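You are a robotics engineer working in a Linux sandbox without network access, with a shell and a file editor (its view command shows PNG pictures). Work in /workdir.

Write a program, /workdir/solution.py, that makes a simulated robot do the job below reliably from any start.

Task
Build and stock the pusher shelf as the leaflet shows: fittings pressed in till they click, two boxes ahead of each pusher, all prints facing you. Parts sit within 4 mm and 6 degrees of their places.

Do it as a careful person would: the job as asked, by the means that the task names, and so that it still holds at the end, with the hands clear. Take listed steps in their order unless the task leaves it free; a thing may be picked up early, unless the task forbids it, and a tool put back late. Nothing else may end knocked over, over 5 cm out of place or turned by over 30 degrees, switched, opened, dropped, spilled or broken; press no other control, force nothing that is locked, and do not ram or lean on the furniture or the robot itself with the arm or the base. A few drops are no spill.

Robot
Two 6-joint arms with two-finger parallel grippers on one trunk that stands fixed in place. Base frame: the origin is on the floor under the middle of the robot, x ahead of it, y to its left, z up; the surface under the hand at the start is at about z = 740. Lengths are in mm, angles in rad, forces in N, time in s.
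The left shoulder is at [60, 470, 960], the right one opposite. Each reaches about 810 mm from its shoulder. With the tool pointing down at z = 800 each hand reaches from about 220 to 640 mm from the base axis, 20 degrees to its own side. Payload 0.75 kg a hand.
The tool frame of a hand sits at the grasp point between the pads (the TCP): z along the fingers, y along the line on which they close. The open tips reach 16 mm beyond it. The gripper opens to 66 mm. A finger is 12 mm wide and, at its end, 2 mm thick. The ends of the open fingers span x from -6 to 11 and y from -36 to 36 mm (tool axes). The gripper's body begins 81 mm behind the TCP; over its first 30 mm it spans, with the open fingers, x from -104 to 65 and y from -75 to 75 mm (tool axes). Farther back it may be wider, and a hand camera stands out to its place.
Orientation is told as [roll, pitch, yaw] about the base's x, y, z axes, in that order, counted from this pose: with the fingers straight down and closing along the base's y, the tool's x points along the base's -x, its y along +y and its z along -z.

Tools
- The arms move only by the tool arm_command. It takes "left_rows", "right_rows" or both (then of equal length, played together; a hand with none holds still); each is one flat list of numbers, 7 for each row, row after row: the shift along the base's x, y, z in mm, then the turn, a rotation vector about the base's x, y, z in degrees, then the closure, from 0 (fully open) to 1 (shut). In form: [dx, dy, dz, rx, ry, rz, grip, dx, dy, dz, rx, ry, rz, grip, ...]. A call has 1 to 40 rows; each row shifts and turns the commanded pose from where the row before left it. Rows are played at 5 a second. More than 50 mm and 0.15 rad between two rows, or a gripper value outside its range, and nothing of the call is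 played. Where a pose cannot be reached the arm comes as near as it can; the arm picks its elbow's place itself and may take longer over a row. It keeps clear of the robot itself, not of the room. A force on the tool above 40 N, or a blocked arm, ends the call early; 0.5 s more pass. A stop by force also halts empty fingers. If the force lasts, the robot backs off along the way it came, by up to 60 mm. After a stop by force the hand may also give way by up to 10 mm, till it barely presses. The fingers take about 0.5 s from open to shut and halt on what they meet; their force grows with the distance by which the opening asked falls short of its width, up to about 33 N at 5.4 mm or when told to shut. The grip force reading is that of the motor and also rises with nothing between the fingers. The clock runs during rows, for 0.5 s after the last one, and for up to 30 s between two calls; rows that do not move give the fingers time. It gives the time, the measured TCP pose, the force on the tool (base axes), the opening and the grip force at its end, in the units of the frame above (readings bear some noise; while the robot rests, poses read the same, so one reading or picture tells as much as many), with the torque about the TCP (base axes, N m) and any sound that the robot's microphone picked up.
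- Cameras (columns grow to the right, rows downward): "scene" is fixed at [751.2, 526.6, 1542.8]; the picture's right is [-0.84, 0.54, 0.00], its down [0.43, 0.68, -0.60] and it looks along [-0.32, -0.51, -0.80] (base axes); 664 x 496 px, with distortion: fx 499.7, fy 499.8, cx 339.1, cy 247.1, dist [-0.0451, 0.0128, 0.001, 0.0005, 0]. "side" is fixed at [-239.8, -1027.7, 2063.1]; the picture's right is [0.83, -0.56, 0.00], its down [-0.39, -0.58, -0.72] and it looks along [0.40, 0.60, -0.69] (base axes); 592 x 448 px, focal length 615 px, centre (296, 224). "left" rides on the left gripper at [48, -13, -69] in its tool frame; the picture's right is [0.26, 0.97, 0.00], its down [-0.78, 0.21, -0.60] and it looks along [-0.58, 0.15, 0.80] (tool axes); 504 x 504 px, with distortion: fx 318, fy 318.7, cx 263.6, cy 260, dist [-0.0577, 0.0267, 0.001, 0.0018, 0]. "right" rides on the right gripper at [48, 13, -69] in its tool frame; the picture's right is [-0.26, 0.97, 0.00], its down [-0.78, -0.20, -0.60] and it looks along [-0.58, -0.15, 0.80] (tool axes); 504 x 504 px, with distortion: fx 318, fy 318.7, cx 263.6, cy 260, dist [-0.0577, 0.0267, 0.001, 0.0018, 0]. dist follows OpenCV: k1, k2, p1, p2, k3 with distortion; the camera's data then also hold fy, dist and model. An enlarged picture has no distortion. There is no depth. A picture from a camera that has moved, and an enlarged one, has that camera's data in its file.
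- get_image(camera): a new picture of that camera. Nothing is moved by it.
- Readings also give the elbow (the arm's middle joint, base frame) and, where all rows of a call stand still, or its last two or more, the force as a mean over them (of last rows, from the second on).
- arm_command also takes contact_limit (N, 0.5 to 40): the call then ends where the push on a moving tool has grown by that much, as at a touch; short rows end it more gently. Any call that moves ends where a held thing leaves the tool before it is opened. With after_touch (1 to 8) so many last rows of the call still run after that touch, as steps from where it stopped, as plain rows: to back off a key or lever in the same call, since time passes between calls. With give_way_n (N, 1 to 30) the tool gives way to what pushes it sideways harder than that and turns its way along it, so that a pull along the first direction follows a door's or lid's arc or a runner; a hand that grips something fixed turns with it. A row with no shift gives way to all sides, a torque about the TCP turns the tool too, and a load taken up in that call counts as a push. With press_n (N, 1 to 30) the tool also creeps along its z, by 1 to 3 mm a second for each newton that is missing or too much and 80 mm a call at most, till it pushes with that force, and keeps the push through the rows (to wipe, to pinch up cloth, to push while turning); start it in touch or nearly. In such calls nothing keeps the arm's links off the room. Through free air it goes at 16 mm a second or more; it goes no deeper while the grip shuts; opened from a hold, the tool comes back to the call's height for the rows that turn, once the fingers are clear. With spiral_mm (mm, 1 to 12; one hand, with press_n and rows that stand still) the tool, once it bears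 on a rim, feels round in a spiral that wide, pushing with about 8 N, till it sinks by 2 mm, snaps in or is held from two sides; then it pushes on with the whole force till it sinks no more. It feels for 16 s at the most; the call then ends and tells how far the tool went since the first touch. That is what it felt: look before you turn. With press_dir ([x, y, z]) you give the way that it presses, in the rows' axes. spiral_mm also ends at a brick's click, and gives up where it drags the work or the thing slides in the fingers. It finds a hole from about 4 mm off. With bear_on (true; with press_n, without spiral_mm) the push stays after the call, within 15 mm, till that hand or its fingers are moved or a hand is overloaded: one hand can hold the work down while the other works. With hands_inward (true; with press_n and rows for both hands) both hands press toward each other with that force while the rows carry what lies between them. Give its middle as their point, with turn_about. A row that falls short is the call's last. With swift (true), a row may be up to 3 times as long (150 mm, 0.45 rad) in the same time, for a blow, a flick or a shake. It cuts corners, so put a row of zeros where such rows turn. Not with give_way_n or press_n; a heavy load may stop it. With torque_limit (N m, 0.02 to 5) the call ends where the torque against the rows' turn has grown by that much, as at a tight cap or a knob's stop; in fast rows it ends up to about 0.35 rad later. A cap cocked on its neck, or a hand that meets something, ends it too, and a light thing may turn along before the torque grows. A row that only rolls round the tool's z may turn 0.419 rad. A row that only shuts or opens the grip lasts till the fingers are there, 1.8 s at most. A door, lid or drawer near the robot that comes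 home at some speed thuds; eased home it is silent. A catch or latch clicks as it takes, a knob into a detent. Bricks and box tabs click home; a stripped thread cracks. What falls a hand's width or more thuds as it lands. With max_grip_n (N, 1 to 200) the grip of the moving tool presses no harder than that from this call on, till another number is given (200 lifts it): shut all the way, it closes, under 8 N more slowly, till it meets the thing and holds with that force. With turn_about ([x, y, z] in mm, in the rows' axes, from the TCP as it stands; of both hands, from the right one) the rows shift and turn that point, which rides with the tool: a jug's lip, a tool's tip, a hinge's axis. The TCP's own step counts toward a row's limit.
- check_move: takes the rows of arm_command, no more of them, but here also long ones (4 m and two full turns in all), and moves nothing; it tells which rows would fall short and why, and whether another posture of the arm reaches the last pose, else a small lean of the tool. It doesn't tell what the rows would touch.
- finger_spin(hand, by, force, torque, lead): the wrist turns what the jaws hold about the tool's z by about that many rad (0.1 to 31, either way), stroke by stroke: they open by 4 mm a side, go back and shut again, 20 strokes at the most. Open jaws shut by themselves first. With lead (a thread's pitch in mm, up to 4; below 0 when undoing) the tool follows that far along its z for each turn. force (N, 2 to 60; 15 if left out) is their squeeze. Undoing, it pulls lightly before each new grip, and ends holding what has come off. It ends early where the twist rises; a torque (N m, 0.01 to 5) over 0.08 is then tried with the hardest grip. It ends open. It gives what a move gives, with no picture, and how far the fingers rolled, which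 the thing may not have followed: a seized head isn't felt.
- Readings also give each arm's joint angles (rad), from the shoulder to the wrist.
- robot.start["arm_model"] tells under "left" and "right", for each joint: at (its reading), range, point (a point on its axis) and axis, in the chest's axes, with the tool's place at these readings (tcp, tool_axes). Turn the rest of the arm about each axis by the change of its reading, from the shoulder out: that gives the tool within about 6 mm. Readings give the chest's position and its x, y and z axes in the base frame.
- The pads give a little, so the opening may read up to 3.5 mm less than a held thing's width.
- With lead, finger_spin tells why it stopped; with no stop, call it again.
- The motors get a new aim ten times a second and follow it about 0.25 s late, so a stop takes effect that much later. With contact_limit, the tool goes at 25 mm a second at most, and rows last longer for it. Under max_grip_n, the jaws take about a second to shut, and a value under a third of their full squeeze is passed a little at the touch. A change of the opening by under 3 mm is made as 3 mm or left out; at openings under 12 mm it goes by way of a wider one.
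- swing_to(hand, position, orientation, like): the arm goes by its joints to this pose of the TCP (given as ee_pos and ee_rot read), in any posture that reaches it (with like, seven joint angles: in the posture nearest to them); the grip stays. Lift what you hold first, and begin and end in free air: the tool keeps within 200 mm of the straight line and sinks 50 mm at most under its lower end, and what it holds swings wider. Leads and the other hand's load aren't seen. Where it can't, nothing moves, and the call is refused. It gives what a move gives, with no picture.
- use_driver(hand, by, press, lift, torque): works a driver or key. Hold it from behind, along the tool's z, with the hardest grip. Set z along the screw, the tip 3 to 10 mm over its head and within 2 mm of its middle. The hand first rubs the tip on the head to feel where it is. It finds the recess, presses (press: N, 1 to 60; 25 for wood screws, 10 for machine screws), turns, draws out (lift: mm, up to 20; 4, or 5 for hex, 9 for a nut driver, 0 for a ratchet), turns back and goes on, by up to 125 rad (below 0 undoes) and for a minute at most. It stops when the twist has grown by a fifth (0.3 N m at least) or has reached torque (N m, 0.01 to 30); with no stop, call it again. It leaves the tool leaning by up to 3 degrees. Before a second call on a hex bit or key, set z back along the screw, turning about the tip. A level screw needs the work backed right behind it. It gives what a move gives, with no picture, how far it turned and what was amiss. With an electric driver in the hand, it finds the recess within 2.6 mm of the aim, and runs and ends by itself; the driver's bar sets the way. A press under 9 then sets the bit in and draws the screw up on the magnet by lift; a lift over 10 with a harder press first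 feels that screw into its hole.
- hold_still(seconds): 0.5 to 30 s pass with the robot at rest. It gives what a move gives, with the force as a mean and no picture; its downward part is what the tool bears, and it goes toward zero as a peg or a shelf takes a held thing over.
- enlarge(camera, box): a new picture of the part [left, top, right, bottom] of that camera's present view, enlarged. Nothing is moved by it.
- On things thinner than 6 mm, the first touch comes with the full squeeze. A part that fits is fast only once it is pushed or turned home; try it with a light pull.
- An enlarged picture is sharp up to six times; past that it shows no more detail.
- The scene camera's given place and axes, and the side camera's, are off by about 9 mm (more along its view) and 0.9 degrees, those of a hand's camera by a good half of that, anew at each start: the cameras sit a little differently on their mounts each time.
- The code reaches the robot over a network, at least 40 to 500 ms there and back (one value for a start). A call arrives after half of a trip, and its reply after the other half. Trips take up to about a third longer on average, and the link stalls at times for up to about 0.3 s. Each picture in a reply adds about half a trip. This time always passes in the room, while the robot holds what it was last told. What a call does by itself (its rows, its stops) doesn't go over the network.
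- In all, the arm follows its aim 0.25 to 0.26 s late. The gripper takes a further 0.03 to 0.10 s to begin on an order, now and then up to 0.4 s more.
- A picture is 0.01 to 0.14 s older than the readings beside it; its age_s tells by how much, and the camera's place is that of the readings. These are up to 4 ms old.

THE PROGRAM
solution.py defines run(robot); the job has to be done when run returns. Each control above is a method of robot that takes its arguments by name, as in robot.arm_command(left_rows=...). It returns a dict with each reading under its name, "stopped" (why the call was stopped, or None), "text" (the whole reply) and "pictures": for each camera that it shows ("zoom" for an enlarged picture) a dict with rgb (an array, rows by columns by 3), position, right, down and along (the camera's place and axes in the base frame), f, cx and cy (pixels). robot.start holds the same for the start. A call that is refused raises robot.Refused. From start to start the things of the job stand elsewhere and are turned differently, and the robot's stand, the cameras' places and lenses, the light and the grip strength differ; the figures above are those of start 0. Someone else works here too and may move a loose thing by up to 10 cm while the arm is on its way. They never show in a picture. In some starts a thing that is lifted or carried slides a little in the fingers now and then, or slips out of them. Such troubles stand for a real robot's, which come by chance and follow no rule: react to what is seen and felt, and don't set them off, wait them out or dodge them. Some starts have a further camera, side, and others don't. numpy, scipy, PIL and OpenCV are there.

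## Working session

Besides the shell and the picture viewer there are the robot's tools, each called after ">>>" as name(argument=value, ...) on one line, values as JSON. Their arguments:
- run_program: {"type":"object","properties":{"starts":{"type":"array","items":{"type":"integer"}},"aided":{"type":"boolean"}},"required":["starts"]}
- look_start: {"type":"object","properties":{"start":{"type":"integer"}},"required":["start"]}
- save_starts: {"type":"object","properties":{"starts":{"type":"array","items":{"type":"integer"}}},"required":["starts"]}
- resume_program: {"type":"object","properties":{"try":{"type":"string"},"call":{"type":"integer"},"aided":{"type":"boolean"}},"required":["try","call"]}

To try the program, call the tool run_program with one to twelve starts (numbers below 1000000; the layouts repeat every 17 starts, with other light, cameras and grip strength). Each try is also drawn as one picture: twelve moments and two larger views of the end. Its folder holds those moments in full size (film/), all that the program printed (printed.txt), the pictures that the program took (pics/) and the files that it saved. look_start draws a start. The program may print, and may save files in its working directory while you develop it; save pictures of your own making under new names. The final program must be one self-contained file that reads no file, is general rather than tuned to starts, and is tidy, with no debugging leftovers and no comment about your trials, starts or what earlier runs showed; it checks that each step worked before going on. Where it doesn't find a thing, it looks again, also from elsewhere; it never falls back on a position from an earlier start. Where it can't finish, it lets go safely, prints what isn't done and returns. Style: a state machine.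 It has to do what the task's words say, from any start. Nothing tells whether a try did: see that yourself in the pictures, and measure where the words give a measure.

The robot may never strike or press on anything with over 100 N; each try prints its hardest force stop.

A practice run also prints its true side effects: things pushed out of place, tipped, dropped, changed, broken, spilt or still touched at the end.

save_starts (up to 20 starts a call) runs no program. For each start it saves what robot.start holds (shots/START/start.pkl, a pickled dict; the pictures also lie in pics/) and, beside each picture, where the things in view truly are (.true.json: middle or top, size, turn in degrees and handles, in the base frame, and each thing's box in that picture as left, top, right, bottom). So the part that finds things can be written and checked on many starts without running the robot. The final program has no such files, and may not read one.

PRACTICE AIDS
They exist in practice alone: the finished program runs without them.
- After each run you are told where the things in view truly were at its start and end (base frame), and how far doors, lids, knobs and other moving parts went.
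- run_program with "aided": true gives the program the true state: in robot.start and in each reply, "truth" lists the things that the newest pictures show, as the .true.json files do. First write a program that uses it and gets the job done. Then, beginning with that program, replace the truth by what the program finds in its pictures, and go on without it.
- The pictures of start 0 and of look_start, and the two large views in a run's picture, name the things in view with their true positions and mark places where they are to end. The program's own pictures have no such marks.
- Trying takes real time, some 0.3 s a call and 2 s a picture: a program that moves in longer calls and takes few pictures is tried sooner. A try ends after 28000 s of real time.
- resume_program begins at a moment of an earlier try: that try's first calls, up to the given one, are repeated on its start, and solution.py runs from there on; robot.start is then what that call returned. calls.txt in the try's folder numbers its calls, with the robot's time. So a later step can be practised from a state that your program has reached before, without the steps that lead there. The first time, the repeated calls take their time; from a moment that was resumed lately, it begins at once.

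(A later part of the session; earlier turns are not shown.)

```bash
cd /workdir; cat src/d_arm* src/f_eyes*
```

```text
# -------------------------------------------------------------------------------------------------- arms

Load = namedtuple("Load", "thing grip pose")
LEVER = np.array([1, 1, 1, 200, 200, 200])


class Link:
    """The robot's controls, with its newest readings and what it has heard."""

    def __init__(self, robot):
        self.robot = robot
        self.readings = dict(robot.start)
        self.clicks = 0

    def call(self, control, **arguments):
        try:
            reply = getattr(self.robot, control)(**arguments)
        except self.robot.Refused as refusal:
            raise Trouble(f"{control} was refused: {refusal}") from refusal
        self.readings.update(reply)
        self.clicks += any(sound in str(reply.get("heard")) for sound in ("snap", "click"))
        return reply


class Arm:
    """One arm.  Its joints and its tool are the true ones: the readings plus the calibrated offsets.

    A joint rests below the motor's aim by its sag, and trails it by its play, so the aim is kept count of.
    """

    SAG = np.array([0, -18, -11, 0, 1, 0]) * 1e-3
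    PLAY = np.array([4, 13, 7, 2.5, 1.5, 5]) * 1e-3
    STIFFNESS = np.array([200.0, 265.0, 227.0, 40.0, 37.0, 25.0])

    def __init__(self, link, side):
        self.link, self.side = link, side
        self.offsets = self.usual_offsets = np.zeros(6)
        self.aim = self.read_joints
        self.closure = 0.0
        self.load = None
        along = unit(np.array([-0.577, 0.1526 * SIGN[side], 0.8024]))
        right = unit(np.array([0.1526 * SIGN[side], 0.577, 0.0]))
        self.mount = make_pose(np.array([right, np.cross(along, right), along]).T, [47.9, -12.7 * SIGN[side], -69.1])

    def reading(self, name):
        return np.array(self.link.readings[f"{self.side}_{name}"], float)

    @property
    def read_joints(self):
        rotation = Rotation.from_euler("xyz", self.reading("ee_rot")).as_matrix()
        return solve_joints(self.side, make_pose(rotation, self.reading("ee_pos")) @ TOOL_DOWN)

    @property
    def joints(self):
        return self.read_joints + self.offsets

    @property
    def lead(self):
        return self.aim - self.read_joints

    @property
    def tool(self):
        return tool_pose(self.side, self.joints)

    @property
    def width(self):
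        return float(self.reading("width"))

    @property
    def holding(self):
        """Whether the fingers still have the width of their load between them."""
        return self.load is not None and max(0.6, self.load.grip.width - 4) < self.width < self.load.grip.width + 3

    def blocks(self, joints=None):
        """The arm with its load, now or at other joint angles."""
        joints = self.joints if joints is None else joints
        body = arm_blocks(self.side, joints, self.width)
        return body + self.load.thing.shape.hull.at(tool_pose(self.side, joints) @ self.load.pose) if self.load else body

    def send(self, rows, **options):
        """Plays rows of shifts and turns; a stop, a pose out of reach or a lost load is trouble."""
        for first in range(0, len(rows), 40):
            flat = [float(value) for row in rows[first:first + 40] for value in (*row, self.closure)]
            reply = self.link.call("arm_command", **{f"{self.side}_rows": flat}, **options)
            short, lost = "out of reach" in reply["text"], self.load and not self.holding
            if reply["stopped"] or short or lost or options:
                self.aim = self.read_joints - self.SAG * bool(reply["stopped"])
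            if self.load:
                self.load.thing.pose = self.tool @ self.load.pose
            if lost:
                raise Trouble(f"the {self.load.thing.kind} has left the {self.side} hand")
            if short:
                raise Trouble(f"the {self.side} arm cannot reach that far")
            if reply["stopped"] and not options:
                raise Trouble(f"the {self.side} arm was stopped: {reply['stopped']}")

    def play(self, aims, stride):
        """Moves the motors' aim through joint angles."""
        rows, aims = [], [self.aim, *(np.array(aims) - self.offsets)]
        for first, last in zip(aims, aims[1:]):
            for count in itertools.count(1):
                poses = tool_pose(self.side, np.linspace(first, last, count + 1) + self.SAG)
                steps = difference(poses[:-1], poses[1:])
                if norm(steps[:, :3]).max() <= stride and norm(steps[:, 3:]).max() <= min(0.14, stride / 200):
                    break
            rows += list(steps / [1, 1, 1, DEG, DEG, DEG]) + [np.zeros(6)] * (stride > 30)
        self.aim = aims[-1]
        self.send(rows + [np.zeros(6)] * (1 + (stride > 10)))

    def follow(self, path, stride=45.0, free=True):
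        """Moves through joint angles, leading each joint by its play; a free move also corrects the count of the aim."""
        self.offsets = self.usual_offsets + (self.offsets - self.usual_offsets) * np.exp(-norm(path[-1] - self.joints) ** 2)
        mark, lead, aims = self.joints, np.clip(self.lead, -self.PLAY, self.PLAY), []
        for joints in path:
            moving = abs(joints - mark) > 0.001
            mark, lead = np.where(moving, joints, mark), np.where(moving, np.sign(joints - mark) * self.PLAY, lead)
            aims.append(joints + lead)
        self.play(aims, stride)
        if free:
            self.aim = self.aim - np.clip(0.45 * (path[-1] - self.joints), -stride / 1500, stride / 1500)

    def line_to(self, goal, stride):
        path = solve_joints(self.side, between(self.tool, goal, int(norm(difference(self.tool, goal) * LEVER) / stride) + 1))
        if joint_room(path[1:]).min() < min(-0.15, joint_room(path[0])):
            raise Trouble(f"the {self.side} arm cannot reach that far")
        return path[1:]

    def go_straight(self, goal, stride=20.0, free=True):
        self.follow(self.line_to(goal, stride), stride * 1.2, free)

    def haul(self, goal):
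        """Moves the tool in a straight line and keeps up the force that it exerts."""
        self.play(self.line_to(goal, 10.0) + self.lead, 12.0)

    def home_in(self, goal, point=TIP, tolerance=1.0, tries=3):
        """Brings a point of the tool frame, and the yaw, to their goal; gives what is left.

        Small errors are taken up by the wrist and the shoulder alone, as the other joints stick.
        """
        weights = np.array([1, 1, 0.7, 70])
        for attempt in itertools.count():
            error = difference(self.tool @ shift(*point), goal @ shift(*point))[[0, 1, 2, 5]]
            if abs(error * weights).max() < tolerance or attempt == tries:
                return error[:3]
            if norm(error[:2]) > 3:
                change = solve_joints(self.side, goal) - self.joints
            else:
                slopes = jacobian(self.side, self.joints, point)[[0, 1, 2, 5]]
                used, wanted = ([1, 3, 4, 5], [0, 1, 2, 3]) if abs(error * weights)[Z] > 0.7 * tolerance else ([3, 4, 5], [0, 1, 3])
                change = np.zeros(6)
                change[used] = np.linalg.solve(slopes[wanted][:, used], error[wanted])
            self.follow([self.joints + change], 8.0)

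    def rise(self, height):
        self.go_straight(raised(self.side, self.tool, height))

    def push(self, force, point=TIP):
        """Leans on a point with this much more downward force, giving each joint its share."""
        torques = jacobian(self.side, self.joints, point)[Z] * -force / 1000
        self.play([self.joints + self.lead + torques / self.STIFFNESS], 4.0)

    def press(self, limit, point=TIP):
        """Pushes down harder and harder, till something clicks or the force is at its limit."""
        clicks = self.link.clicks
        for _ in range(int(limit / 5) + 2):
            if self.link.clicks > clicks or self.reading("contact_force")[Z] > limit - 2:
                break
            self.push(5, point)

    def feel_in(self, force):
        """Feels round for the opening that the load stands on the rim of."""
        self.send([np.zeros(6)], press_n=force, spiral_mm=4, press_dir=[0, 0, -1])

    def ease(self):
        """Takes back the force that the tool exerts."""
        self.play([self.joints], 10.0)

    def open_to(self, width):
        closure = float(np.clip(1 - width / FULL_OPENING, 0, 1))
        if closure != self.closure:
            self.closure = closure
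            self.send([np.zeros(6)])

    def take(self, thing, grip):
        """Shuts the fingers on a thing, which they centre and square up between them."""
        self.open_to(0)
        seen = difference(invert(grip.pose) @ shift(*apply(grip.pose, TIP)),
                          invert(self.tool) @ thing.pose @ shift(*apply(grip.pose, TIP)))
        self.load = Load(thing, grip, shift(*TIP) @ twist(seen * [1, 0, 1, 0, 1, 0]) @ shift(*-TIP) @ invert(grip.pose))
        if not self.holding:
            raise Trouble(f"the {self.side} hand has missed the {thing.kind}")

    def let_go(self, play):
        self.load = None
        self.open_to(self.width + play)


# ----------------------------------------------------------------------------------------------- looking

FIXED = np.zeros(6)
ON_TABLE = np.array([4, 4, 0, 0, 0, 0.04])
IN_SLOT = np.array([3, 2, 1, 0.04, 0.04, 0.02])
IN_HAND = np.array([2.5, 0.4, 2.5, 0.04, 0.08, 0.015])
JOINT_DRIFT = np.array([0.003, 0.003, 0.003, 0.006, 0.006, 0.006])
FAR, NEAR = (26, 16, 9, 5, 3), (10, 6, 3, 3)
FOUND, SURE = 0.3, 0.45

# Viewpoints of the left arm, mirrored for the right: x, y, azimuth, elevation, distance and roll.
DECK_VIEWS = ((0, 0, -10, 45, 380, 25), (0, 0, -85, 48, 340, -20), (0, 0, -125, 58, 350, 0), (0, 0, -45, 70, 330, 40))
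CLOSE_VIEWS = ((0, 0, -30, 80, 360, 0), (0, 0, 15, 58, 340, 0), (0, 0, -85, 58, 340, 0))
TABLE_VIEWS = ((370, 60, -25, 78, 370, 0), (560, 60, -35, 62, 400, 0), (330, 330, 0, 80, 400, 0), (600, 340, 0, 68, 410, 0),
               (480, 430, -75, 85, 400, 0), (480, 230, -80, 62, 370, 0), (480, 330, 70, 65, 360, 0))
TABLE_REGION = np.array([[190.0, -520.0], [850.0, 580.0]])


class Eyes:
    """Takes pictures with the hand cameras and brings the world up to date from them."""

    def __init__(self, link, world):
        self.link, self.world, self.arms = link, world, world.arms

    def look(self, arm, target=None, radius=110.0):
        """A view from where the hand is; with a target, the part around it enlarged."""
        if target is None:
            picture = self.link.call("get_image", camera=arm.side)["pictures"][arm.side]
        else:
            lens = self.link.robot.start["pictures"][arm.side]
            x, y, depth = apply(invert(arm.tool @ arm.mount), target)
            size = min(lens["rgb"].shape[:2])
            half = np.clip(radius * lens["f"] / depth, 45, size / 2)
            column, row = np.clip(np.array([x, y]) * lens["f"] / depth + [lens["cx"], lens["cy"]], half, size - half)
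            box = [int(edge) for edge in (column - half, row - half, column + half, row + half)]
            picture = self.link.call("enlarge", camera=arm.side, box=box)["pictures"]["zoom"]
        view, other = View(picture, arm), self.arms[OTHER[arm.side]]
        view.others = arm_blocks(other.side, other.joints, other.width)
        return view

    def measure(self, views, freedoms, reaches, steady=None):
        """Fits things, each with its freedom, and the drift of the joints, except those of a steady arm.

        Gives the share of each outline that fits.  Nothing is changed if the first thing is not there.
        """
        world, things = self.world, list(freedoms)
        starts = np.array([world.local_pose(thing) for thing in things])
        pivots = shift(*np.transpose([TIP if thing in world.holders else thing.shape.hull.at(start).corners().mean((0, 1))
                                      for thing, start in zip(things, starts)]))
        spreads = np.array([FIXED if side == steady else JOINT_DRIFT for side in self.arms] + list(freedoms.values()))
        initial = np.array([arm.offsets - arm.usual_offsets for arm in self.arms.values()] + [FIXED] * len(things))
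        free = spreads > 0

        def place(values):
            motions = initial.copy()
            motions[free] = values
            for arm, drift in zip(self.arms.values(), motions):
                arm.offsets = arm.usual_offsets + drift
            for view in views:
                arm = self.arms[view.side]
                view.pose = tool_pose(arm.side, view.joints + arm.offsets) @ arm.mount
            world.set_local_poses(dict(zip(things, pivots @ twist(motions[2:]) @ invert(pivots) @ starts)))

        around = [thing for thing in world.things if thing not in freedoms]
        match = fit(views, things, place, spreads[free], reaches, around, initial=initial[free])
        shares = {thing: share(match, index) for index, thing in enumerate(things)}
        if shares[things[0]] < FOUND:
            place(initial[free])
        world.set_local_poses({thing: start for thing, start in zip(things[1:], starts[1:])
                               if shares[thing] < (FOUND if thing in world.holders else SURE)})
        return shares

    def freedom(self, thing):
        if thing in self.world.holders:
            return IN_HAND
        if thing in self.world.seats:
            return FIXED if thing.kind in CLICKING else IN_SLOT
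        return IN_SLOT if thing.hull.corners()[..., Z].min() > TABLE + 2 else ON_TABLE

    def landmarks(self, views, *things):
        """Things, and the others near them that the views show, each with its freedom."""
        hulls = join([thing.hull for thing in things])
        near = [thing for thing in self.world.things if thing.kind != "leaflet" and thing.hull.gap(hulls, 80) < 80
                and any(view.shows(thing.hull.corners()).any() for view in views)]
        return {thing: self.freedom(thing) for thing in (*things, *near)}

    def catch(self, views, thing):
        """Tries a thing at several poses near its own, as it may have slid, and keeps the one that fits best."""
        world = self.world
        steady = OTHER[world.holders[thing].side] if thing in world.holders else None
        freedoms = {thing: 1.5 * self.freedom(thing), **{rider: FIXED for rider in world.seats if thing is world.deck}}

        def present():
            return world.local_pose(thing), [arm.offsets for arm in self.arms.values()]

        def restore(pose, offsets):
            for arm, own in zip(self.arms.values(), offsets):
                arm.offsets = own
            world.set_local_poses({thing: pose})

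        pose, offsets = best = present()
        least = FOUND
        for slide in thing.shape.slides:
            restore(pose @ shift(*slide), offsets)
            found = self.measure(views, freedoms, FAR, steady)[thing] - norm(slide) / 600
            if found > least:
                least, best = found, present()
        restore(*best)

    def confirm(self, views, *things, afresh=False):
        """Measures things among their neighbours; it is trouble if one is not about where it was."""
        shares = dict.fromkeys(things, 0) if afresh else self.measure(views, self.landmarks(views, *things), NEAR)
        doubtful = [thing for thing in things if shares[thing] < SURE]
        for thing in doubtful:
            self.catch(views, thing)
        if doubtful:
            shares = self.measure(views, self.landmarks(views, *things), NEAR)
        for thing in things:
            if shares[thing] < FOUND:
                raise Trouble(f"the {thing.kind} is not where it was")

    # -- finding things

    def find(self, views, wanted, region, toppled=False):
        """Searches a region for things that are not known yet, as many of each kind as are wanted."""
        world, wanted = self.world, Counter(wanted)
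        chart = Chart([view.without(world.things) for view in views], *region)
        guesses = [guess for kind, count in wanted.items() for guess in
                   candidates(chart, kind, SHAPES[kind].rests[:None if toppled or kind == "divider" else 1], 2 * count + 2)]
        for merit, thing in sorted(guesses, key=lambda guess: -guess[0]):
            known = join([other.hull for other in world.things if other.kind != "leaflet"])
            if merit > FOUND and wanted[thing.kind] > 0 and thing.hull.gap(known, 5) > -3:
                wanted[thing.kind] -= 1
                world.things.append(thing if thing.kind in BOX_LOOKS else polished(chart.views, thing))

    def audit(self, views):
        """Checks the things that the views show: forgets the parts that are gone, and finds deck and stand anew."""
        world = self.world
        for thing in (world.deck, world.stand, *world.loose):
            shown = [view for view in best_views(views, thing) if view.shows(thing.hull.corners()).mean() > 0.7]
            if len(shown) > 1 and thing is world.deck:
                self.catch(shown, thing)
            if len(shown) > 1 and self.measure(shown, self.landmarks(shown, thing), NEAR)[thing] < SURE:
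                if thing in (world.deck, world.stand):
                    self.follow(views, thing)
                else:
                    world.things.remove(thing)

    def follow(self, views, base):
        """Looks for the deck or the stand near its old place; what it carries goes along."""
        world = self.world
        chart = Chart(views, base.pose[:2, 3] - 260, base.pose[:2, 3] + 260)
        merit, found = max(candidates(chart, "slab" if base is world.deck else "stand", [np.eye(4)], 3),
                           key=lambda guess: guess[0], default=(0, None))
        if merit > FOUND:
            motion = found.pose @ turn(Z, np.pi * (found.pose[:2, X] @ base.pose[:2, X] < 0)) @ invert(base.pose)
            riders = [thing for thing in world.loose if thing.hull.gap(base.hull, 1) < 0]
            world.set_local_poses({thing: motion @ thing.pose for thing in (base, *riders)})

    def find_stand_parts(self, views):
        """Finds which way round the stand is, by its flag, and what it holds."""
        stand = self.world.stand

        def yellowness(pose):
            card = apply(pose @ IN_STAND["flag"], [(x, 0, z) for x in (-12, 0, 12) for z in (35, 55, 75)])
            return sum((view.shows(card) & hues(view.image)["yellow"][tuple(view.project(card).astype(int).clip(0, 500).T[::-1])]).sum()
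                       for view in views)

        stand.pose = max((stand.pose, stand.pose @ turn(Z, np.pi)), key=yellowness)
        self.world.things += [Thing(kind, stand.pose @ place) for kind, place in IN_STAND.items()]

    def find_leaflet(self, views):
        """The leaflet's board stands behind the deck; if it is not seen, it is taken to be right behind it."""
        world = self.world
        back, (x, y) = world.deck.hull.corners()[..., X].max(), world.deck.pose[:2, 3]
        chart = Chart([view.without(world.things) for view in views], (x + 60, y - 200), (x + 330, y + 200))
        boards = [Thing("leaflet", on_table(*pose[:2, 3], FACING_ROBOT + wrap(2 * (yaw_of(pose) - FACING_ROBOT)) / 2))
                  for pose in chart.search("leaflet", np.eye(4), 4)]
        guesses = [(share(settle(best_views(views, board, 5), board, reaches=(20, 12, 7, 4, 3))), board) for board in boards]
        guesses = [(found, board) for found, board in guesses if found > 0.45 and board.pose[X, 3] > back]
        world.things.append(max(guesses, key=lambda guess: guess[0])[1] if guesses
                            else Thing("leaflet", on_table(back + 50, y, FACING_ROBOT)))

    def recalibrate(self, views, reaches):
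        things = [thing for thing in self.world.things if thing.kind in ("deck", "stand", *BOX_LOOKS)]
        fit(views, things, *calibration(self.arms, views, things, 0.5), reaches)
        for arm in self.arms.values():
            arm.usual_offsets = arm.offsets
```

```bash
cd /workdir; cat src/e_plan*
```

```text
# ---------------------------------------------------------------------------------------------- planning

BUILDER, HELPER = "right", "left"
OTHER = {"left": "right", "right": "left"}
HOME = {side: solve_joints(side, shift(330, 400 * SIGN[side], 1040) @ TOOL_DOWN) for side in SIGN}
FACING_ROBOT = -90 * DEG
UNFIT = -1000.0

Leg = namedtuple("Leg", "side grip target")
Plan = namedtuple("Plan", "score thing step legs")


def levelled(tools):
    """Tool poses rolled about the fingertips until these are at one height, and kept above the table."""
    roll = np.arctan(tools[..., Z, Y] / np.minimum(tools[..., Z, Z], -1e-6))
    tips = tools @ shift(*TIP) @ turn(X, -roll)
    return shift(z=np.maximum(TABLE - 1 - tips[..., Z, 3] + 4.8 * abs(tips[..., Z, X]), 0)) @ tips @ shift(*-TIP)


def one_grip(family, index):
    return family._replace(pose=family.pose[index], merit=family.merit[index])


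class World:
    """Where everything is, and what the arms can do among it."""

    def __init__(self, arms):
        self.arms = arms
        self.deck = self.stand = None
        self.things = []
        self.seats = {}
        self.bounds = np.array([[200.0, -520.0], [850.0, 580.0]])
        self.random = np.random.default_rng(0)

    @property
    def holders(self):
        return {arm.load.thing: arm for arm in self.arms.values() if arm.load}

    @property
    def loose(self):
        """The parts that are still to be built in and that no hand holds."""
        wanted = {step.kind for step in STEPS}
        return [thing for thing in self.things if thing.kind in wanted and thing not in (*self.seats, *self.holders)]

    def local_pose(self, thing):
        """A thing's pose in the frame of what carries it: a tool, the deck or the table."""
        return self.holders[thing].load.pose if thing in self.holders else self.seats.get(thing, thing.pose)

    def set_local_poses(self, poses):
        """Sets such poses, and moves held and seated things along with what carries them."""
        for thing, pose in poses.items():
            thing.pose = pose
            if thing in self.seats:
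                self.seats[thing] = pose
        for thing, arm in self.holders.items():
            arm.load = arm.load._replace(pose=poses.get(thing, arm.load.pose))
            thing.pose = arm.tool @ arm.load.pose
        for thing, seat in self.seats.items():
            thing.pose = self.deck.pose @ seat

    def on_deck(self, thing):
        return invert(self.deck.pose) @ thing.pose

    def seat(self, thing, pose):
        self.seats[thing] = pose
        thing.pose = self.deck.pose @ pose

    def obstacles(self, *left_out):
        """The things, what may stand beyond them to either side, and the plate that the arms stand on."""
        (_, right), (_, left) = self.bounds
        beyond = blocks(BLACK, (200, 1000, right - 400, right - 45, TABLE, TABLE + 90),
                        (200, 1000, left + 45, left + 400, TABLE, TABLE + 40))
        return join([thing.hull for thing in self.things if thing not in (*left_out, *self.holders)]) + beyond + ROBOT_PLATE

    # -- single poses and ways between them

    def rate(self, side, ways, opening, obstacles, touched=None):
        """How good each way (a row of tool poses) is: the room around the hand, in the joints, and little lean."""
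        joints = solve_joints(side, ways)
        room = joint_room(joints).min(1)
        scores = np.full(len(ways), UNFIT)
        fit_ones = np.flatnonzero((room > 0) & (ways[:, :, Z, Z].max(1) < -0.6))
        body = arm_blocks(side, joints[fit_ones], opening)
        gap = body.gap(obstacles, 8).min(1, initial=8)
        clear = (gap > 0.5) & (HAND.at(ways[fit_ones]).gap(TABLE_TOP + self.deck.hull, 6).min(1, initial=6) > 5)
        if touched:
            clear &= body.gap(touched, 2).min(1, initial=2) > 1
        lean = np.arccos(-ways[fit_ones, -1, Z, Z].clip(-1, 1))
        scores[fit_ones] = np.where(clear, 4 * np.sqrt(abs(gap)) + 20 * np.minimum(room[fit_ones], 0.3) - 7 * lean, UNFIT)
        return scores

    def route(self, arm, goal):
        """Joint angles that lead the arm clear of everything to its goal, or None."""
        side, start = arm.side, arm.joints
        obstacles = self.obstacles() + TABLE_TOP + self.arms[OTHER[side]].blocks().grown(20)
        ends = np.array([start, goal])
        tools, end_gaps = tool_pose(side, ends), arm.blocks(ends).gap(obstacles, 25)

        def is_clear(first, last, care):
            joints = np.linspace(first, last, int(abs(last - first).max() / 0.03) + 2)
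            away = norm(apply(tool_pose(side, joints), TIP)[:, None] - apply(tools, TIP))
            needed = np.minimum(18 * care, (end_gaps - 3 + 0.25 * care * away).min(1))
            return (arm.blocks(joints).gap(obstacles, 20) >= needed).all()

        def exits(end, tool, care):
            options = solve_joints(side, np.array([raised(side, tool @ shift(z=-back), height) for back, height
                                                   in ((0, 40), (0, 90), (0, 150), (80, 0), (80, 70))]))
            return [end] + [joints for joints in options if joint_room(joints) > -0.1 and is_clear(end, joints, care)]

        for care in (1, 0.45):
            pairs = list(itertools.product(*(exits(end, tool, care) for end, tool in zip(ends, tools))))
            ways = [[start, first, *via, last, goal] for first, last in pairs
                    for via in ([], [HOME[side]], [(HOME[side] + (first + last) / 2) / 2])]
            for way in sorted(ways, key=lambda way: norm(np.diff(way, axis=0) * [3, 3, 3, 1, 1, 0.5]).sum()):
                if all(is_clear(first, last, care) for first, last in zip(way[1:-2], way[2:-1])):
                    return [last for first, last in zip(way, way[1:]) if abs(last - first).max() > 1e-4] or [goal]
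        return None

    def viewpoint(self, arm, target, azimuth, elevation, distance, roll=0.0, points=None, also=NOTHING):
        """Joint angles from which the hand's camera sees the target about as asked, and sees these points."""
        tried = np.array(list(itertools.product((0, -15, 15, -30, 30, -50, 50), (0, -10, 10, -20, 20), (0, -50, 50, 110), (0, -35, 35))))
        azimuths, elevations, distances, rolls = (tried + (azimuth, elevation, distance, roll)).T
        cameras = (shift(*target) @ turn(Z, azimuths * DEG) @ turn(Y, elevations * DEG) @ shift(x=-distances)
                   @ turn(X, rolls * DEG) @ turn(Y, -18 * DEG) @ make_pose([[0, 0, 1], [1, 0, 0], [0, 1, 0]], (0, 0, 0)))
        joints = solve_joints(arm.side, cameras @ invert(arm.mount))
        costs = norm(tried * [1, 1.3, 0.25, 0.6])
        obstacles = self.obstacles() + TABLE_TOP + also.grown(15)
        best, least = None, np.inf
        for k in (k for k in np.argsort(costs) if joint_room(joints[k]) > 0.08):
            if costs[k] >= least:
                break
            if arm.blocks(joints[k]).gap(obstacles, 31) > 30:
                hidden = 0
                if points is not None:
                    rays = points - cameras[k, :3, 3]
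                    scene = join([thing.parts for thing in self.things]) + also
                    hidden = (scene.trace(cameras[k, :3, 3], unit(rays))[0] < norm(rays) - 3).mean()
                if costs[k] + 120 * hidden < least:
                    best, least = joints[k], costs[k] + 120 * hidden
        return best

    def touch(self, side, thing, point, slide=(0, 0, 0)):
        """The best grip, with its merit, for the shut fingertips to press on a point of a thing and slide it."""
        place = apply(thing.pose, point)
        toward = np.arctan2(*(place - SHOULDER[side])[1::-1])
        way, lean, spin = np.array(list(itertools.product((0, -30, 30), range(0, 51, 5), range(0, 360, 20)))).T * DEG
        tips = turn(Z, toward + way) @ turn(Y, -lean) @ turn(Z, spin) @ TOOL_DOWN
        tools = shift(*place[:2], place[Z] + 4.8 * abs(tips[:, Z, X])) @ tips @ shift(*-TIP)
        under = thing.shape.hull.at(shift(z=-4) @ thing.pose)
        scores = self.rate(side, np.stack([shift(z=30) @ tools, tools], 1), 0, self.obstacles(thing, self.deck), under)
        scores += np.minimum(self.rate(side, shift(*slide) @ tools[:, None], 0, self.obstacles(thing, self.deck)), 0)
        thinnest = thing.shape.hull.halves[-1, :2].argmin()
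        if thing.shape.hull.halves[-1, thinnest] < 3 and thing.pose[Z, Z] > 0.9:
            scores += UNFIT * (abs(tools[:, :3, Y] @ thing.pose[:3, thinnest]) > 0.45)
        scores -= 8 * lean + 0.5 * abs(solve_joints(side, tools)[:, 5] - self.arms[side].joints[5])
        return Grip(invert(thing.pose) @ tools[scores.argmax()], 0, 0, scores.max())

    # -- grips

    def pick_scores(self, side, thing, pose, wanted=None):
        """For each family of grips, how well each (wanted) one takes the thing at this pose."""
        scores, obstacles = [], self.obstacles(thing)
        for k, family in enumerate(GRIPS[thing.kind]):
            tools = pose @ family.pose
            chosen = (abs(tools[:, Z, Y]) < 0.2) & (tools[:, Z, Z] < -0.6) & (True if wanted is None else wanted[k] > UNFIT / 2)
            ways = shift(z=np.array([50, 22, 0])) @ levelled(tools[chosen])[:, None]
            scores.append(np.full(len(tools), UNFIT))
            scores[k][chosen] = family.merit[chosen] + self.rate(side, ways, family.opening, obstacles, thing.shape.hull.at(pose))
        return scores

    def seat_scores(self, thing, step, flip):
        """The same for bringing the thing to its seat."""
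        poses = self.deck.pose @ way_in(step) @ turn(Z, flip)
        yielding = [other for other, seat in self.seats.items() if (step.kind, other.kind) == ("fence", "track")
                    or step.kind == "strip" or step.kind in BOX_LOOKS and abs(seat[X, 3] - step.seat[X, 3]) < 5]
        obstacles = self.obstacles(thing, self.deck, *yielding)
        scores = [np.full(len(family.pose), UNFIT) for family in GRIPS[thing.kind]]
        for k, family in enumerate(GRIPS[thing.kind][:2 if thing.kind == "track" else 1]):
            scores[k] = family.merit + self.rate(BUILDER, poses @ family.pose[:, None], family.width + 7, obstacles)
        return scores

    @staticmethod
    def best_grip(thing, *score_lists):
        sums = [sum(scores) for scores in zip(*score_lists)]
        k = int(np.argmax([scores.max() for scores in sums]))
        return sums[k].max(), one_grip(GRIPS[thing.kind][k], sums[k].argmax())

    @staticmethod
    def good_grips(thing, scores, count):
        ranked = sorted(((score, k, i) for k, family in enumerate(scores) for i, score in enumerate(family)
                         if score > UNFIT / 2), reverse=True)
        return [(score, one_grip(GRIPS[thing.kind][k], i)) for score, k, i in ranked[:count]]

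    # -- whole transfers

    def spots(self, thing, up, obstacles, sides):
        """Free places within these arms' reach where the thing could lie with a given side up, the best first."""
        places = self.random.uniform(*self.bounds, (12000, 2))
        reaches = np.array([norm(places - SHOULDER[side][:2]) for side in sides])
        yaws = self.random.integers(0, 4, len(places)) * np.pi / 2 + self.random.choice([0, 0, 0, -0.3, 0.3, 0.75], len(places))
        poses = on_table(*places.T, yaws) @ max(thing.shape.rests, key=lambda rest: rest[Z, :3] @ up)
        corners = np.array([apply(poses, corner)[:, :2] for corner in thing.shape.hull.corners().reshape(-1, 3)])
        inside = ((corners >= self.bounds[0]) & (corners <= self.bounds[1])).all((0, 2)) & (reaches.max(0) < 700)
        gaps = thing.shape.hull.at(poses[inside]).gap(obstacles, 30)
        costs = np.maximum(reaches, 540).sum(0)[inside] + 0.1 * norm(places[inside] - thing.pose[:2, 3]) - 3 * gaps
        return [poses[inside][k] for k in np.argsort(costs)[:1500] if gaps[k] > 11]

    def plan_by_table(self, thing, seats=None, keep_out=NOTHING):
        """Puts the thing down where the builder can take it for its seat; without seats, just out of the way."""
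        best = Plan(UNFIT, thing, None, [])
        for side in SIGN:
            picks = self.pick_scores(side, thing, thing.pose)
            if max(map(np.max, picks)) < UNFIT / 2:
                continue
            tested = 0
            for pose in self.spots(thing, thing.pose[Z, :3], self.obstacles(thing) + keep_out, (side, BUILDER if seats else side))[:400]:
                score, grip = self.best_grip(thing, picks, self.pick_scores(side, thing, pose, picks))
                if seats and score > best.score:
                    score = min(score, max(self.best_grip(thing, seat, self.pick_scores(BUILDER, thing, pose, seat))[0] for seat in seats))
                if score > best.score:
                    best = Plan(score, thing, None, [Leg(side, grip, pose)])
                tested += best.score > UNFIT / 2
                if tested > 50:
                    break
        return best

    def plan_put_down(self, arm):
        """Gets rid of what an arm holds: back into the stand, or onto a free place."""
        thing, grip, _ = arm.load
        obstacles = self.obstacles(thing)
        slots = [self.stand.pose @ IN_STAND[thing.kind]] if thing.kind in IN_STAND else []
        for poses in (slots, self.spots(thing, -grip.pose[:3, Z], obstacles, [arm.side])):
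            tools = np.array(poses).reshape(-1, 1, 4, 4) @ grip.pose
            scores = self.rate(arm.side, shift(z=np.array([50, 22, 0])) @ tools, grip.opening, obstacles)
            if scores.max(initial=UNFIT) > UNFIT / 2:
                return Plan(scores.max(), thing, None, [Leg(arm.side, grip, poses[scores.argmax()])])
        raise Trouble(f"there is no place to put the {thing.kind} down")

    def plan_drag(self, thing):
        """Draws a flat thing with a fingertip to where a hand can take it."""
        best = Plan(UNFIT, thing, None, [])
        middle = thing.shape.hull.poses[-1, :3, 3] + thing.shape.hull.halves[-1] * np.round(thing.pose[Z, :3])
        for side, bearing, length in itertools.product(SIGN, np.arange(0, 360, 20) * DEG, (50, 90, 130, 170)):
            slide = length * np.array([np.cos(bearing), np.sin(bearing), 0])
            poses = between(thing.pose, shift(*slide) @ thing.pose, 8)
            gaps = thing.shape.hull.at(poses).gap(self.obstacles(thing), 25)
            score = max(map(np.max, self.pick_scores(side, thing, poses[-1]))) + 0.3 * gaps[2:].min() - length / 40
            if score > best.score and gaps.min() > min(8, gaps[0] - 1):
                grip = self.touch(side, thing, middle, slide)
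                if grip.merit > UNFIT / 2:
                    best = Plan(score, thing, None, [Leg(side, grip, poses)])
        return best

    def meeting(self, thing, grips):
        """The best pose in the air for the thing to pass between hands with these grips, and its score."""
        left, right = (grips[side].pose[:3, Z] for side in ("left", "right"))
        down, across = unit(left + right), unit(right - left)
        upright = make_pose([np.cross(across, -down), across, -down], (0, 0, 0))
        middle = np.mean([apply(grip.pose, TIP) for grip in grips.values()], 0)
        x, y, yaw, pitch, roll = np.array(list(itertools.product(
            (380, 470), (-40, 40), (-0.7, -0.35, 0, 0.35, 0.7), (0, -0.35, -0.7), (-0.4, 0, 0.4)))).T
        poses = shift(x, y, TABLE + 190) @ turn(Z, yaw) @ turn(Y, pitch) @ turn(X, roll) @ upright @ shift(*-middle)
        joints = {side: solve_joints(side, (poses @ grip.pose)[:, None] @ shift(z=np.array([0, -70]))) for side, grip in grips.items()}
        room = np.minimum(*(joint_room(way).min(1) for way in joints.values()))
        for k in (k for k in np.argsort(-room)[:6] if room[k] > 0.05):
            bodies = [arm_blocks(side, joints[side][k, 0], grips[side].opening) for side in SIGN]
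            if (bodies[0].gap(bodies[1], 8) > 7
                    and (bodies[0] + bodies[1] + thing.shape.hull.at(poses[k])).gap(self.obstacles(thing), 26) > 25):
                return 20 * min(room[k], 0.3), poses[k]
        return UNFIT, None

    def handovers(self, thing, giver, held, taken):
        """Ways to pass the thing from one of the held grips to one of the taken ones: score, both grips, pose."""
        pairs = []
        for (first, give), (second, take) in itertools.product(held, taken):
            if -0.5 < give.pose[:3, Z] @ take.pose[:3, Z] < 0.62 and norm(apply(give.pose, TIP) - apply(take.pose, TIP)) > 25:
                pairs.append((first + second, give, take))
        found = []
        for score, give, take in sorted(pairs, key=lambda pair: -pair[0])[:400]:
            hands = [(fingers(grip.opening) + HAND).at(grip.pose) for grip in (give, take)]
            gap = hands[0].gap(hands[1], 25)
            if gap > 10:
                room, pose = self.meeting(thing, {giver: give, OTHER[giver]: take})
                if pose is not None:
                    found.append((score + room + 0.3 * gap - 13.5, give, take, pose))
                if len(found) > 12:
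                    break
        return found

    def plan_by_hand(self, thing, step, picks, seat, flip):
        """Passes the thing from the helper to the builder; if need be from the builder to the helper first."""
        target = step.seat @ turn(Z, flip)
        finals = self.good_grips(thing, seat, 40)
        plans = [Plan(score, thing, step, [Leg(HELPER, give, pose), Leg(BUILDER, take, target)]) for score, give, take, pose
                 in self.handovers(thing, HELPER, self.good_grips(thing, picks[HELPER], 80), finals)]
        if not plans and max(map(np.max, picks[BUILDER])) > UNFIT / 2:
            every = self.good_grips(thing, [family.merit + self.random.uniform(8, 14, len(family.merit))
                                            for family in GRIPS[thing.kind]], 400)
            for score, middle, take, second in self.handovers(thing, HELPER, every, finals[:10]):
                plans += [Plan(min(score, other) - 5, thing, step,
                               [Leg(BUILDER, give, first), Leg(HELPER, middle, second), Leg(BUILDER, take, target)])
                          for other, give, _, first in self.handovers(thing, BUILDER, self.good_grips(thing, picks[BUILDER], 40), [(12, middle)])]
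        return max(plans, key=lambda plan: plan.score, default=Plan(UNFIT, thing, step, []))

    def plan_part(self, steps, things, direct_only=False):
        """The best plan to bring one of the things toward the seat of one of the steps."""
        flips = (0, np.pi) if things[0].kind in REVERSIBLE else (0,)
        seats = [(step, flip, self.seat_scores(things[0], step, flip)) for step in steps for flip in flips]
        seats = [entry for entry in seats if max(map(np.max, entry[2])) > UNFIT / 2]
        picks = {thing: {side: self.pick_scores(side, thing, thing.pose) for side in SIGN} for thing in things}
        plans = [Plan(UNFIT, None, None, [])]
        for thing, (step, flip, seat) in itertools.product(things, seats):
            score, grip = self.best_grip(thing, picks[thing][BUILDER], seat)
            plans.append(Plan(score, thing, step, [Leg(BUILDER, grip, step.seat @ turn(Z, flip))]))
        for thing in sorted(things, key=lambda thing: -max(map(np.max, picks[thing][HELPER] + picks[thing][BUILDER]))):
            if direct_only or not seats or max(plan.score for plan in plans) > 14:
                break
            first = [entry for entry in seats if entry[0] is seats[0][0]]
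            if thing.pose[Z, Z] > 0.9 and thing.kind not in IN_STAND:
                plan = self.plan_by_table(thing, [seat for _, _, seat in first])
                plans.append(plan._replace(score=plan.score - 4 - 10 * thing.moves))
            if max(plan.score for plan in plans) < 14:
                for step, flip, seat in first:
                    plan = self.plan_by_hand(thing, step, picks[thing], seat, flip)
                    plans.append(plan._replace(score=plan.score - 8))
        if seats and not direct_only and max(plan.score for plan in plans) < UNFIT / 2:
            plans += [self.plan_drag(thing) for thing in things if thing.hull.corners()[..., Z].max() < TABLE + 20]
        best = max(plans, key=lambda plan: plan.score)
        return best if best.score > UNFIT / 2 else None

    # -- the deck's place

    @staticmethod
    def stretch(deck_poses):
        """How far the builder has to reach for the far side of the deck."""
        return norm(apply(deck_poses, (DIVIDER_X[0], -10, 0))[..., :2] - SHOULDER[BUILDER][:2])

    @property
    def deck_is_placed(self):
        """Whether it faces the robot within reach; once the building is under way, more is let pass."""
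        stretch, askew, gap = (680, 12 * DEG, -5) if len(self.seats) > 3 else (655, 4 * DEG, 8)
        return (self.stretch(self.deck.pose) < stretch and abs(wrap(yaw_of(self.deck.pose) - FACING_ROBOT)) < askew
                and self.deck.hull.gap(self.stand.hull, 20) > gap)

    def deck_way(self):
        """Poses that slide and turn the deck to a place within reach; for each, the things in its way."""
        (x, y), yaw = self.deck.pose[:2, 3], yaw_of(self.deck.pose)
        angle = wrap(FACING_ROBOT - yaw)
        hull = self.deck.shape.hull
        fixed = join([thing.hull for thing in self.things if thing.kind in ("stand", "leaflet")])
        loose = [thing for thing in self.loose if thing.kind not in IN_STAND]
        grid = np.array(list(itertools.product(np.arange(380, 660, 12.0), np.arange(-240, 140, 15.0))))
        goals = on_table(*grid.T, FACING_ROBOT)
        ends = grid[(self.stretch(goals) < 642) & (hull.at(goals).gap(fixed, 25) > 22)]
        pivots = np.array([[x, y]])
        if abs(angle) > 12 * DEG:
            turning = hull.at(on_table(grid[:, :1], grid[:, 1:], yaw + np.linspace(0, angle, 9))).gap(fixed, 30).min(1)
            pivots = np.concatenate([pivots, grid[turning > min(12, turning.max() - 2)]])

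        def way(pivot, end):
            marks = np.array([(x, y, yaw), (*pivot, yaw), (*pivot, yaw + angle), (*end, yaw + angle)])
            marks = marks[[0, 3]] if len(pivots) == 1 else marks
            return on_table(*np.concatenate([marks[:1]] + [np.linspace(a, b, int(norm((b - a) * [1, 1, 145]) / 12) + 2)[1:]
                                                            for a, b in zip(marks, marks[1:])]).T)

        def length(pivot, end):
            return norm(pivot - (x, y)) + norm(end - pivot) + 0.8 * max(self.stretch(on_table(*end, FACING_ROBOT)), 600)

        options = [(pivot, end) for pivot in pivots for end in sorted(ends, key=lambda end: length(pivot, end))[:60 // len(pivots) + 2]]
        best, least = None, np.inf
        for pivot, end in sorted(options, key=lambda option: length(*option))[:300]:
            poses = way(pivot, end)
            swept = hull.at(poses)
            gaps = swept.gap(fixed, 8)
            if length(pivot, end) < least and gaps.min() >= min(7, gaps[0] - 1):
                gaps = np.array([swept.gap(thing.hull, 14) for thing in loose])
                blocked = gaps < np.minimum(13, gaps[:, :1] - 1)
                cost = length(pivot, end) + sum((50 if thing.kind == "track" else 110) * row.any() for thing, row in zip(loose, blocked))
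                if cost < least:
                    best, least = (poses, [[loose[i] for i in np.flatnonzero(column)] for column in blocked.T]), cost
        if best is None:
            raise Trouble("there is no room to bring the deck within reach")
        return best

    def plan_stroke(self, poses):
        """The hand and grip that take the deck farthest along these poses, and the poses that they manage."""
        riders = join([thing.shape.hull.at(seat) for thing, seat in self.seats.items()])
        obstacles, plans = self.obstacles(self.deck, *self.seats), []
        for side, family in itertools.product(SIGN, GRIPS["deck"]):
            usable = np.flatnonzero((fingers(family.opening) + HAND).at(family.pose).gap(riders, 3) > 2)
            ways = poses @ family.pose[usable, None]
            counts = np.cumprod(joint_room(solve_joints(side, ways)) > 0.05, 1).sum(1)
            marks = np.linspace(0, np.maximum(counts - 1, 0), 7, axis=1).astype(int)
            ways, ends = ways[np.arange(len(ways))[:, None], marks], poses[marks[:, -1]]
            levers, travel = apply(ways[:, 0], TIP)[:, :2] - poses[0, :2, 3], unit(ends[:, :2, 3] - poses[0, :2, 3])
            askew = (abs(levers[:, X] * travel[:, Y] - levers[:, Y] * travel[:, X])
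                     + 2 * norm(levers) * np.minimum(abs(wrap(yaw_of(ends) - yaw_of(poses[0]))), 0.4))
            scores = 0.5 * self.rate(side, np.concatenate([shift(z=40) @ ways[:, :1], ways], 1), family.opening, obstacles)
            scores += 14 * counts / len(poses) + family.merit[usable] - askew / 8 + UNFIT * (counts < min(4, len(poses)))
            plans += [Plan(scores[k], self.deck, None, [Leg(side, one_grip(family, usable[k]), poses[:counts[k]])])
                      for k in np.flatnonzero(scores > UNFIT / 4)]
        return max(plans, key=lambda plan: plan.score, default=None)

    def plan_clearing(self, things, keep_out):
        """Takes one of the things out of a zone, or else takes away a box that fills its only place."""
        boxes = [thing for thing in self.loose if thing.kind in BOX_LOOKS]
        for thing in things:
            plan = self.plan_by_table(thing, keep_out=keep_out)
            if plan.score > UNFIT / 2:
                return plan
        for thing, box in itertools.product(things, boxes):
            if box is not thing and box.moves < 2:
                without = copy.copy(self)
                without.things = [other for other in self.things if other is not box]
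                wish = without.plan_by_table(thing, keep_out=keep_out)
                if wish.score > UNFIT / 2:
                    places = [thing.shape.hull.at(pose).grown(15) for pose in (thing.pose, wish.legs[0].target)]
                    plan = self.plan_by_table(box, keep_out=keep_out + join(places))
                    if plan.score > UNFIT / 2:
                        return plan
        return None

    def plan_deck(self, track_steps):
        """What to do next to get the deck to its place: slide it, or clear its way."""
        poses, blockers = self.deck_way()
        free = next((k for k, things in enumerate(blockers) if things), len(poses))
        if free == len(poses):
            return self.plan_stroke(poses)
        in_the_way = list(dict.fromkeys(thing for things in blockers for thing in things))
        tracks = [thing for thing in in_the_way if thing.kind == "track"]
        squared = abs(wrap(yaw_of(poses[0]) - FACING_ROBOT)) < 6 * DEG
        seating = self.plan_part(track_steps, tracks, direct_only=True) if tracks and squared else None
        if seating and seating.score > 25:
            return seating
        swept = join([self.deck.shape.hull.at(pose).grown(4) for pose in (*poses[::2], poses[-1])])
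        return self.plan_clearing(in_the_way, swept) or free > 4 and self.plan_stroke(poses[:free - 1]) or seating
```

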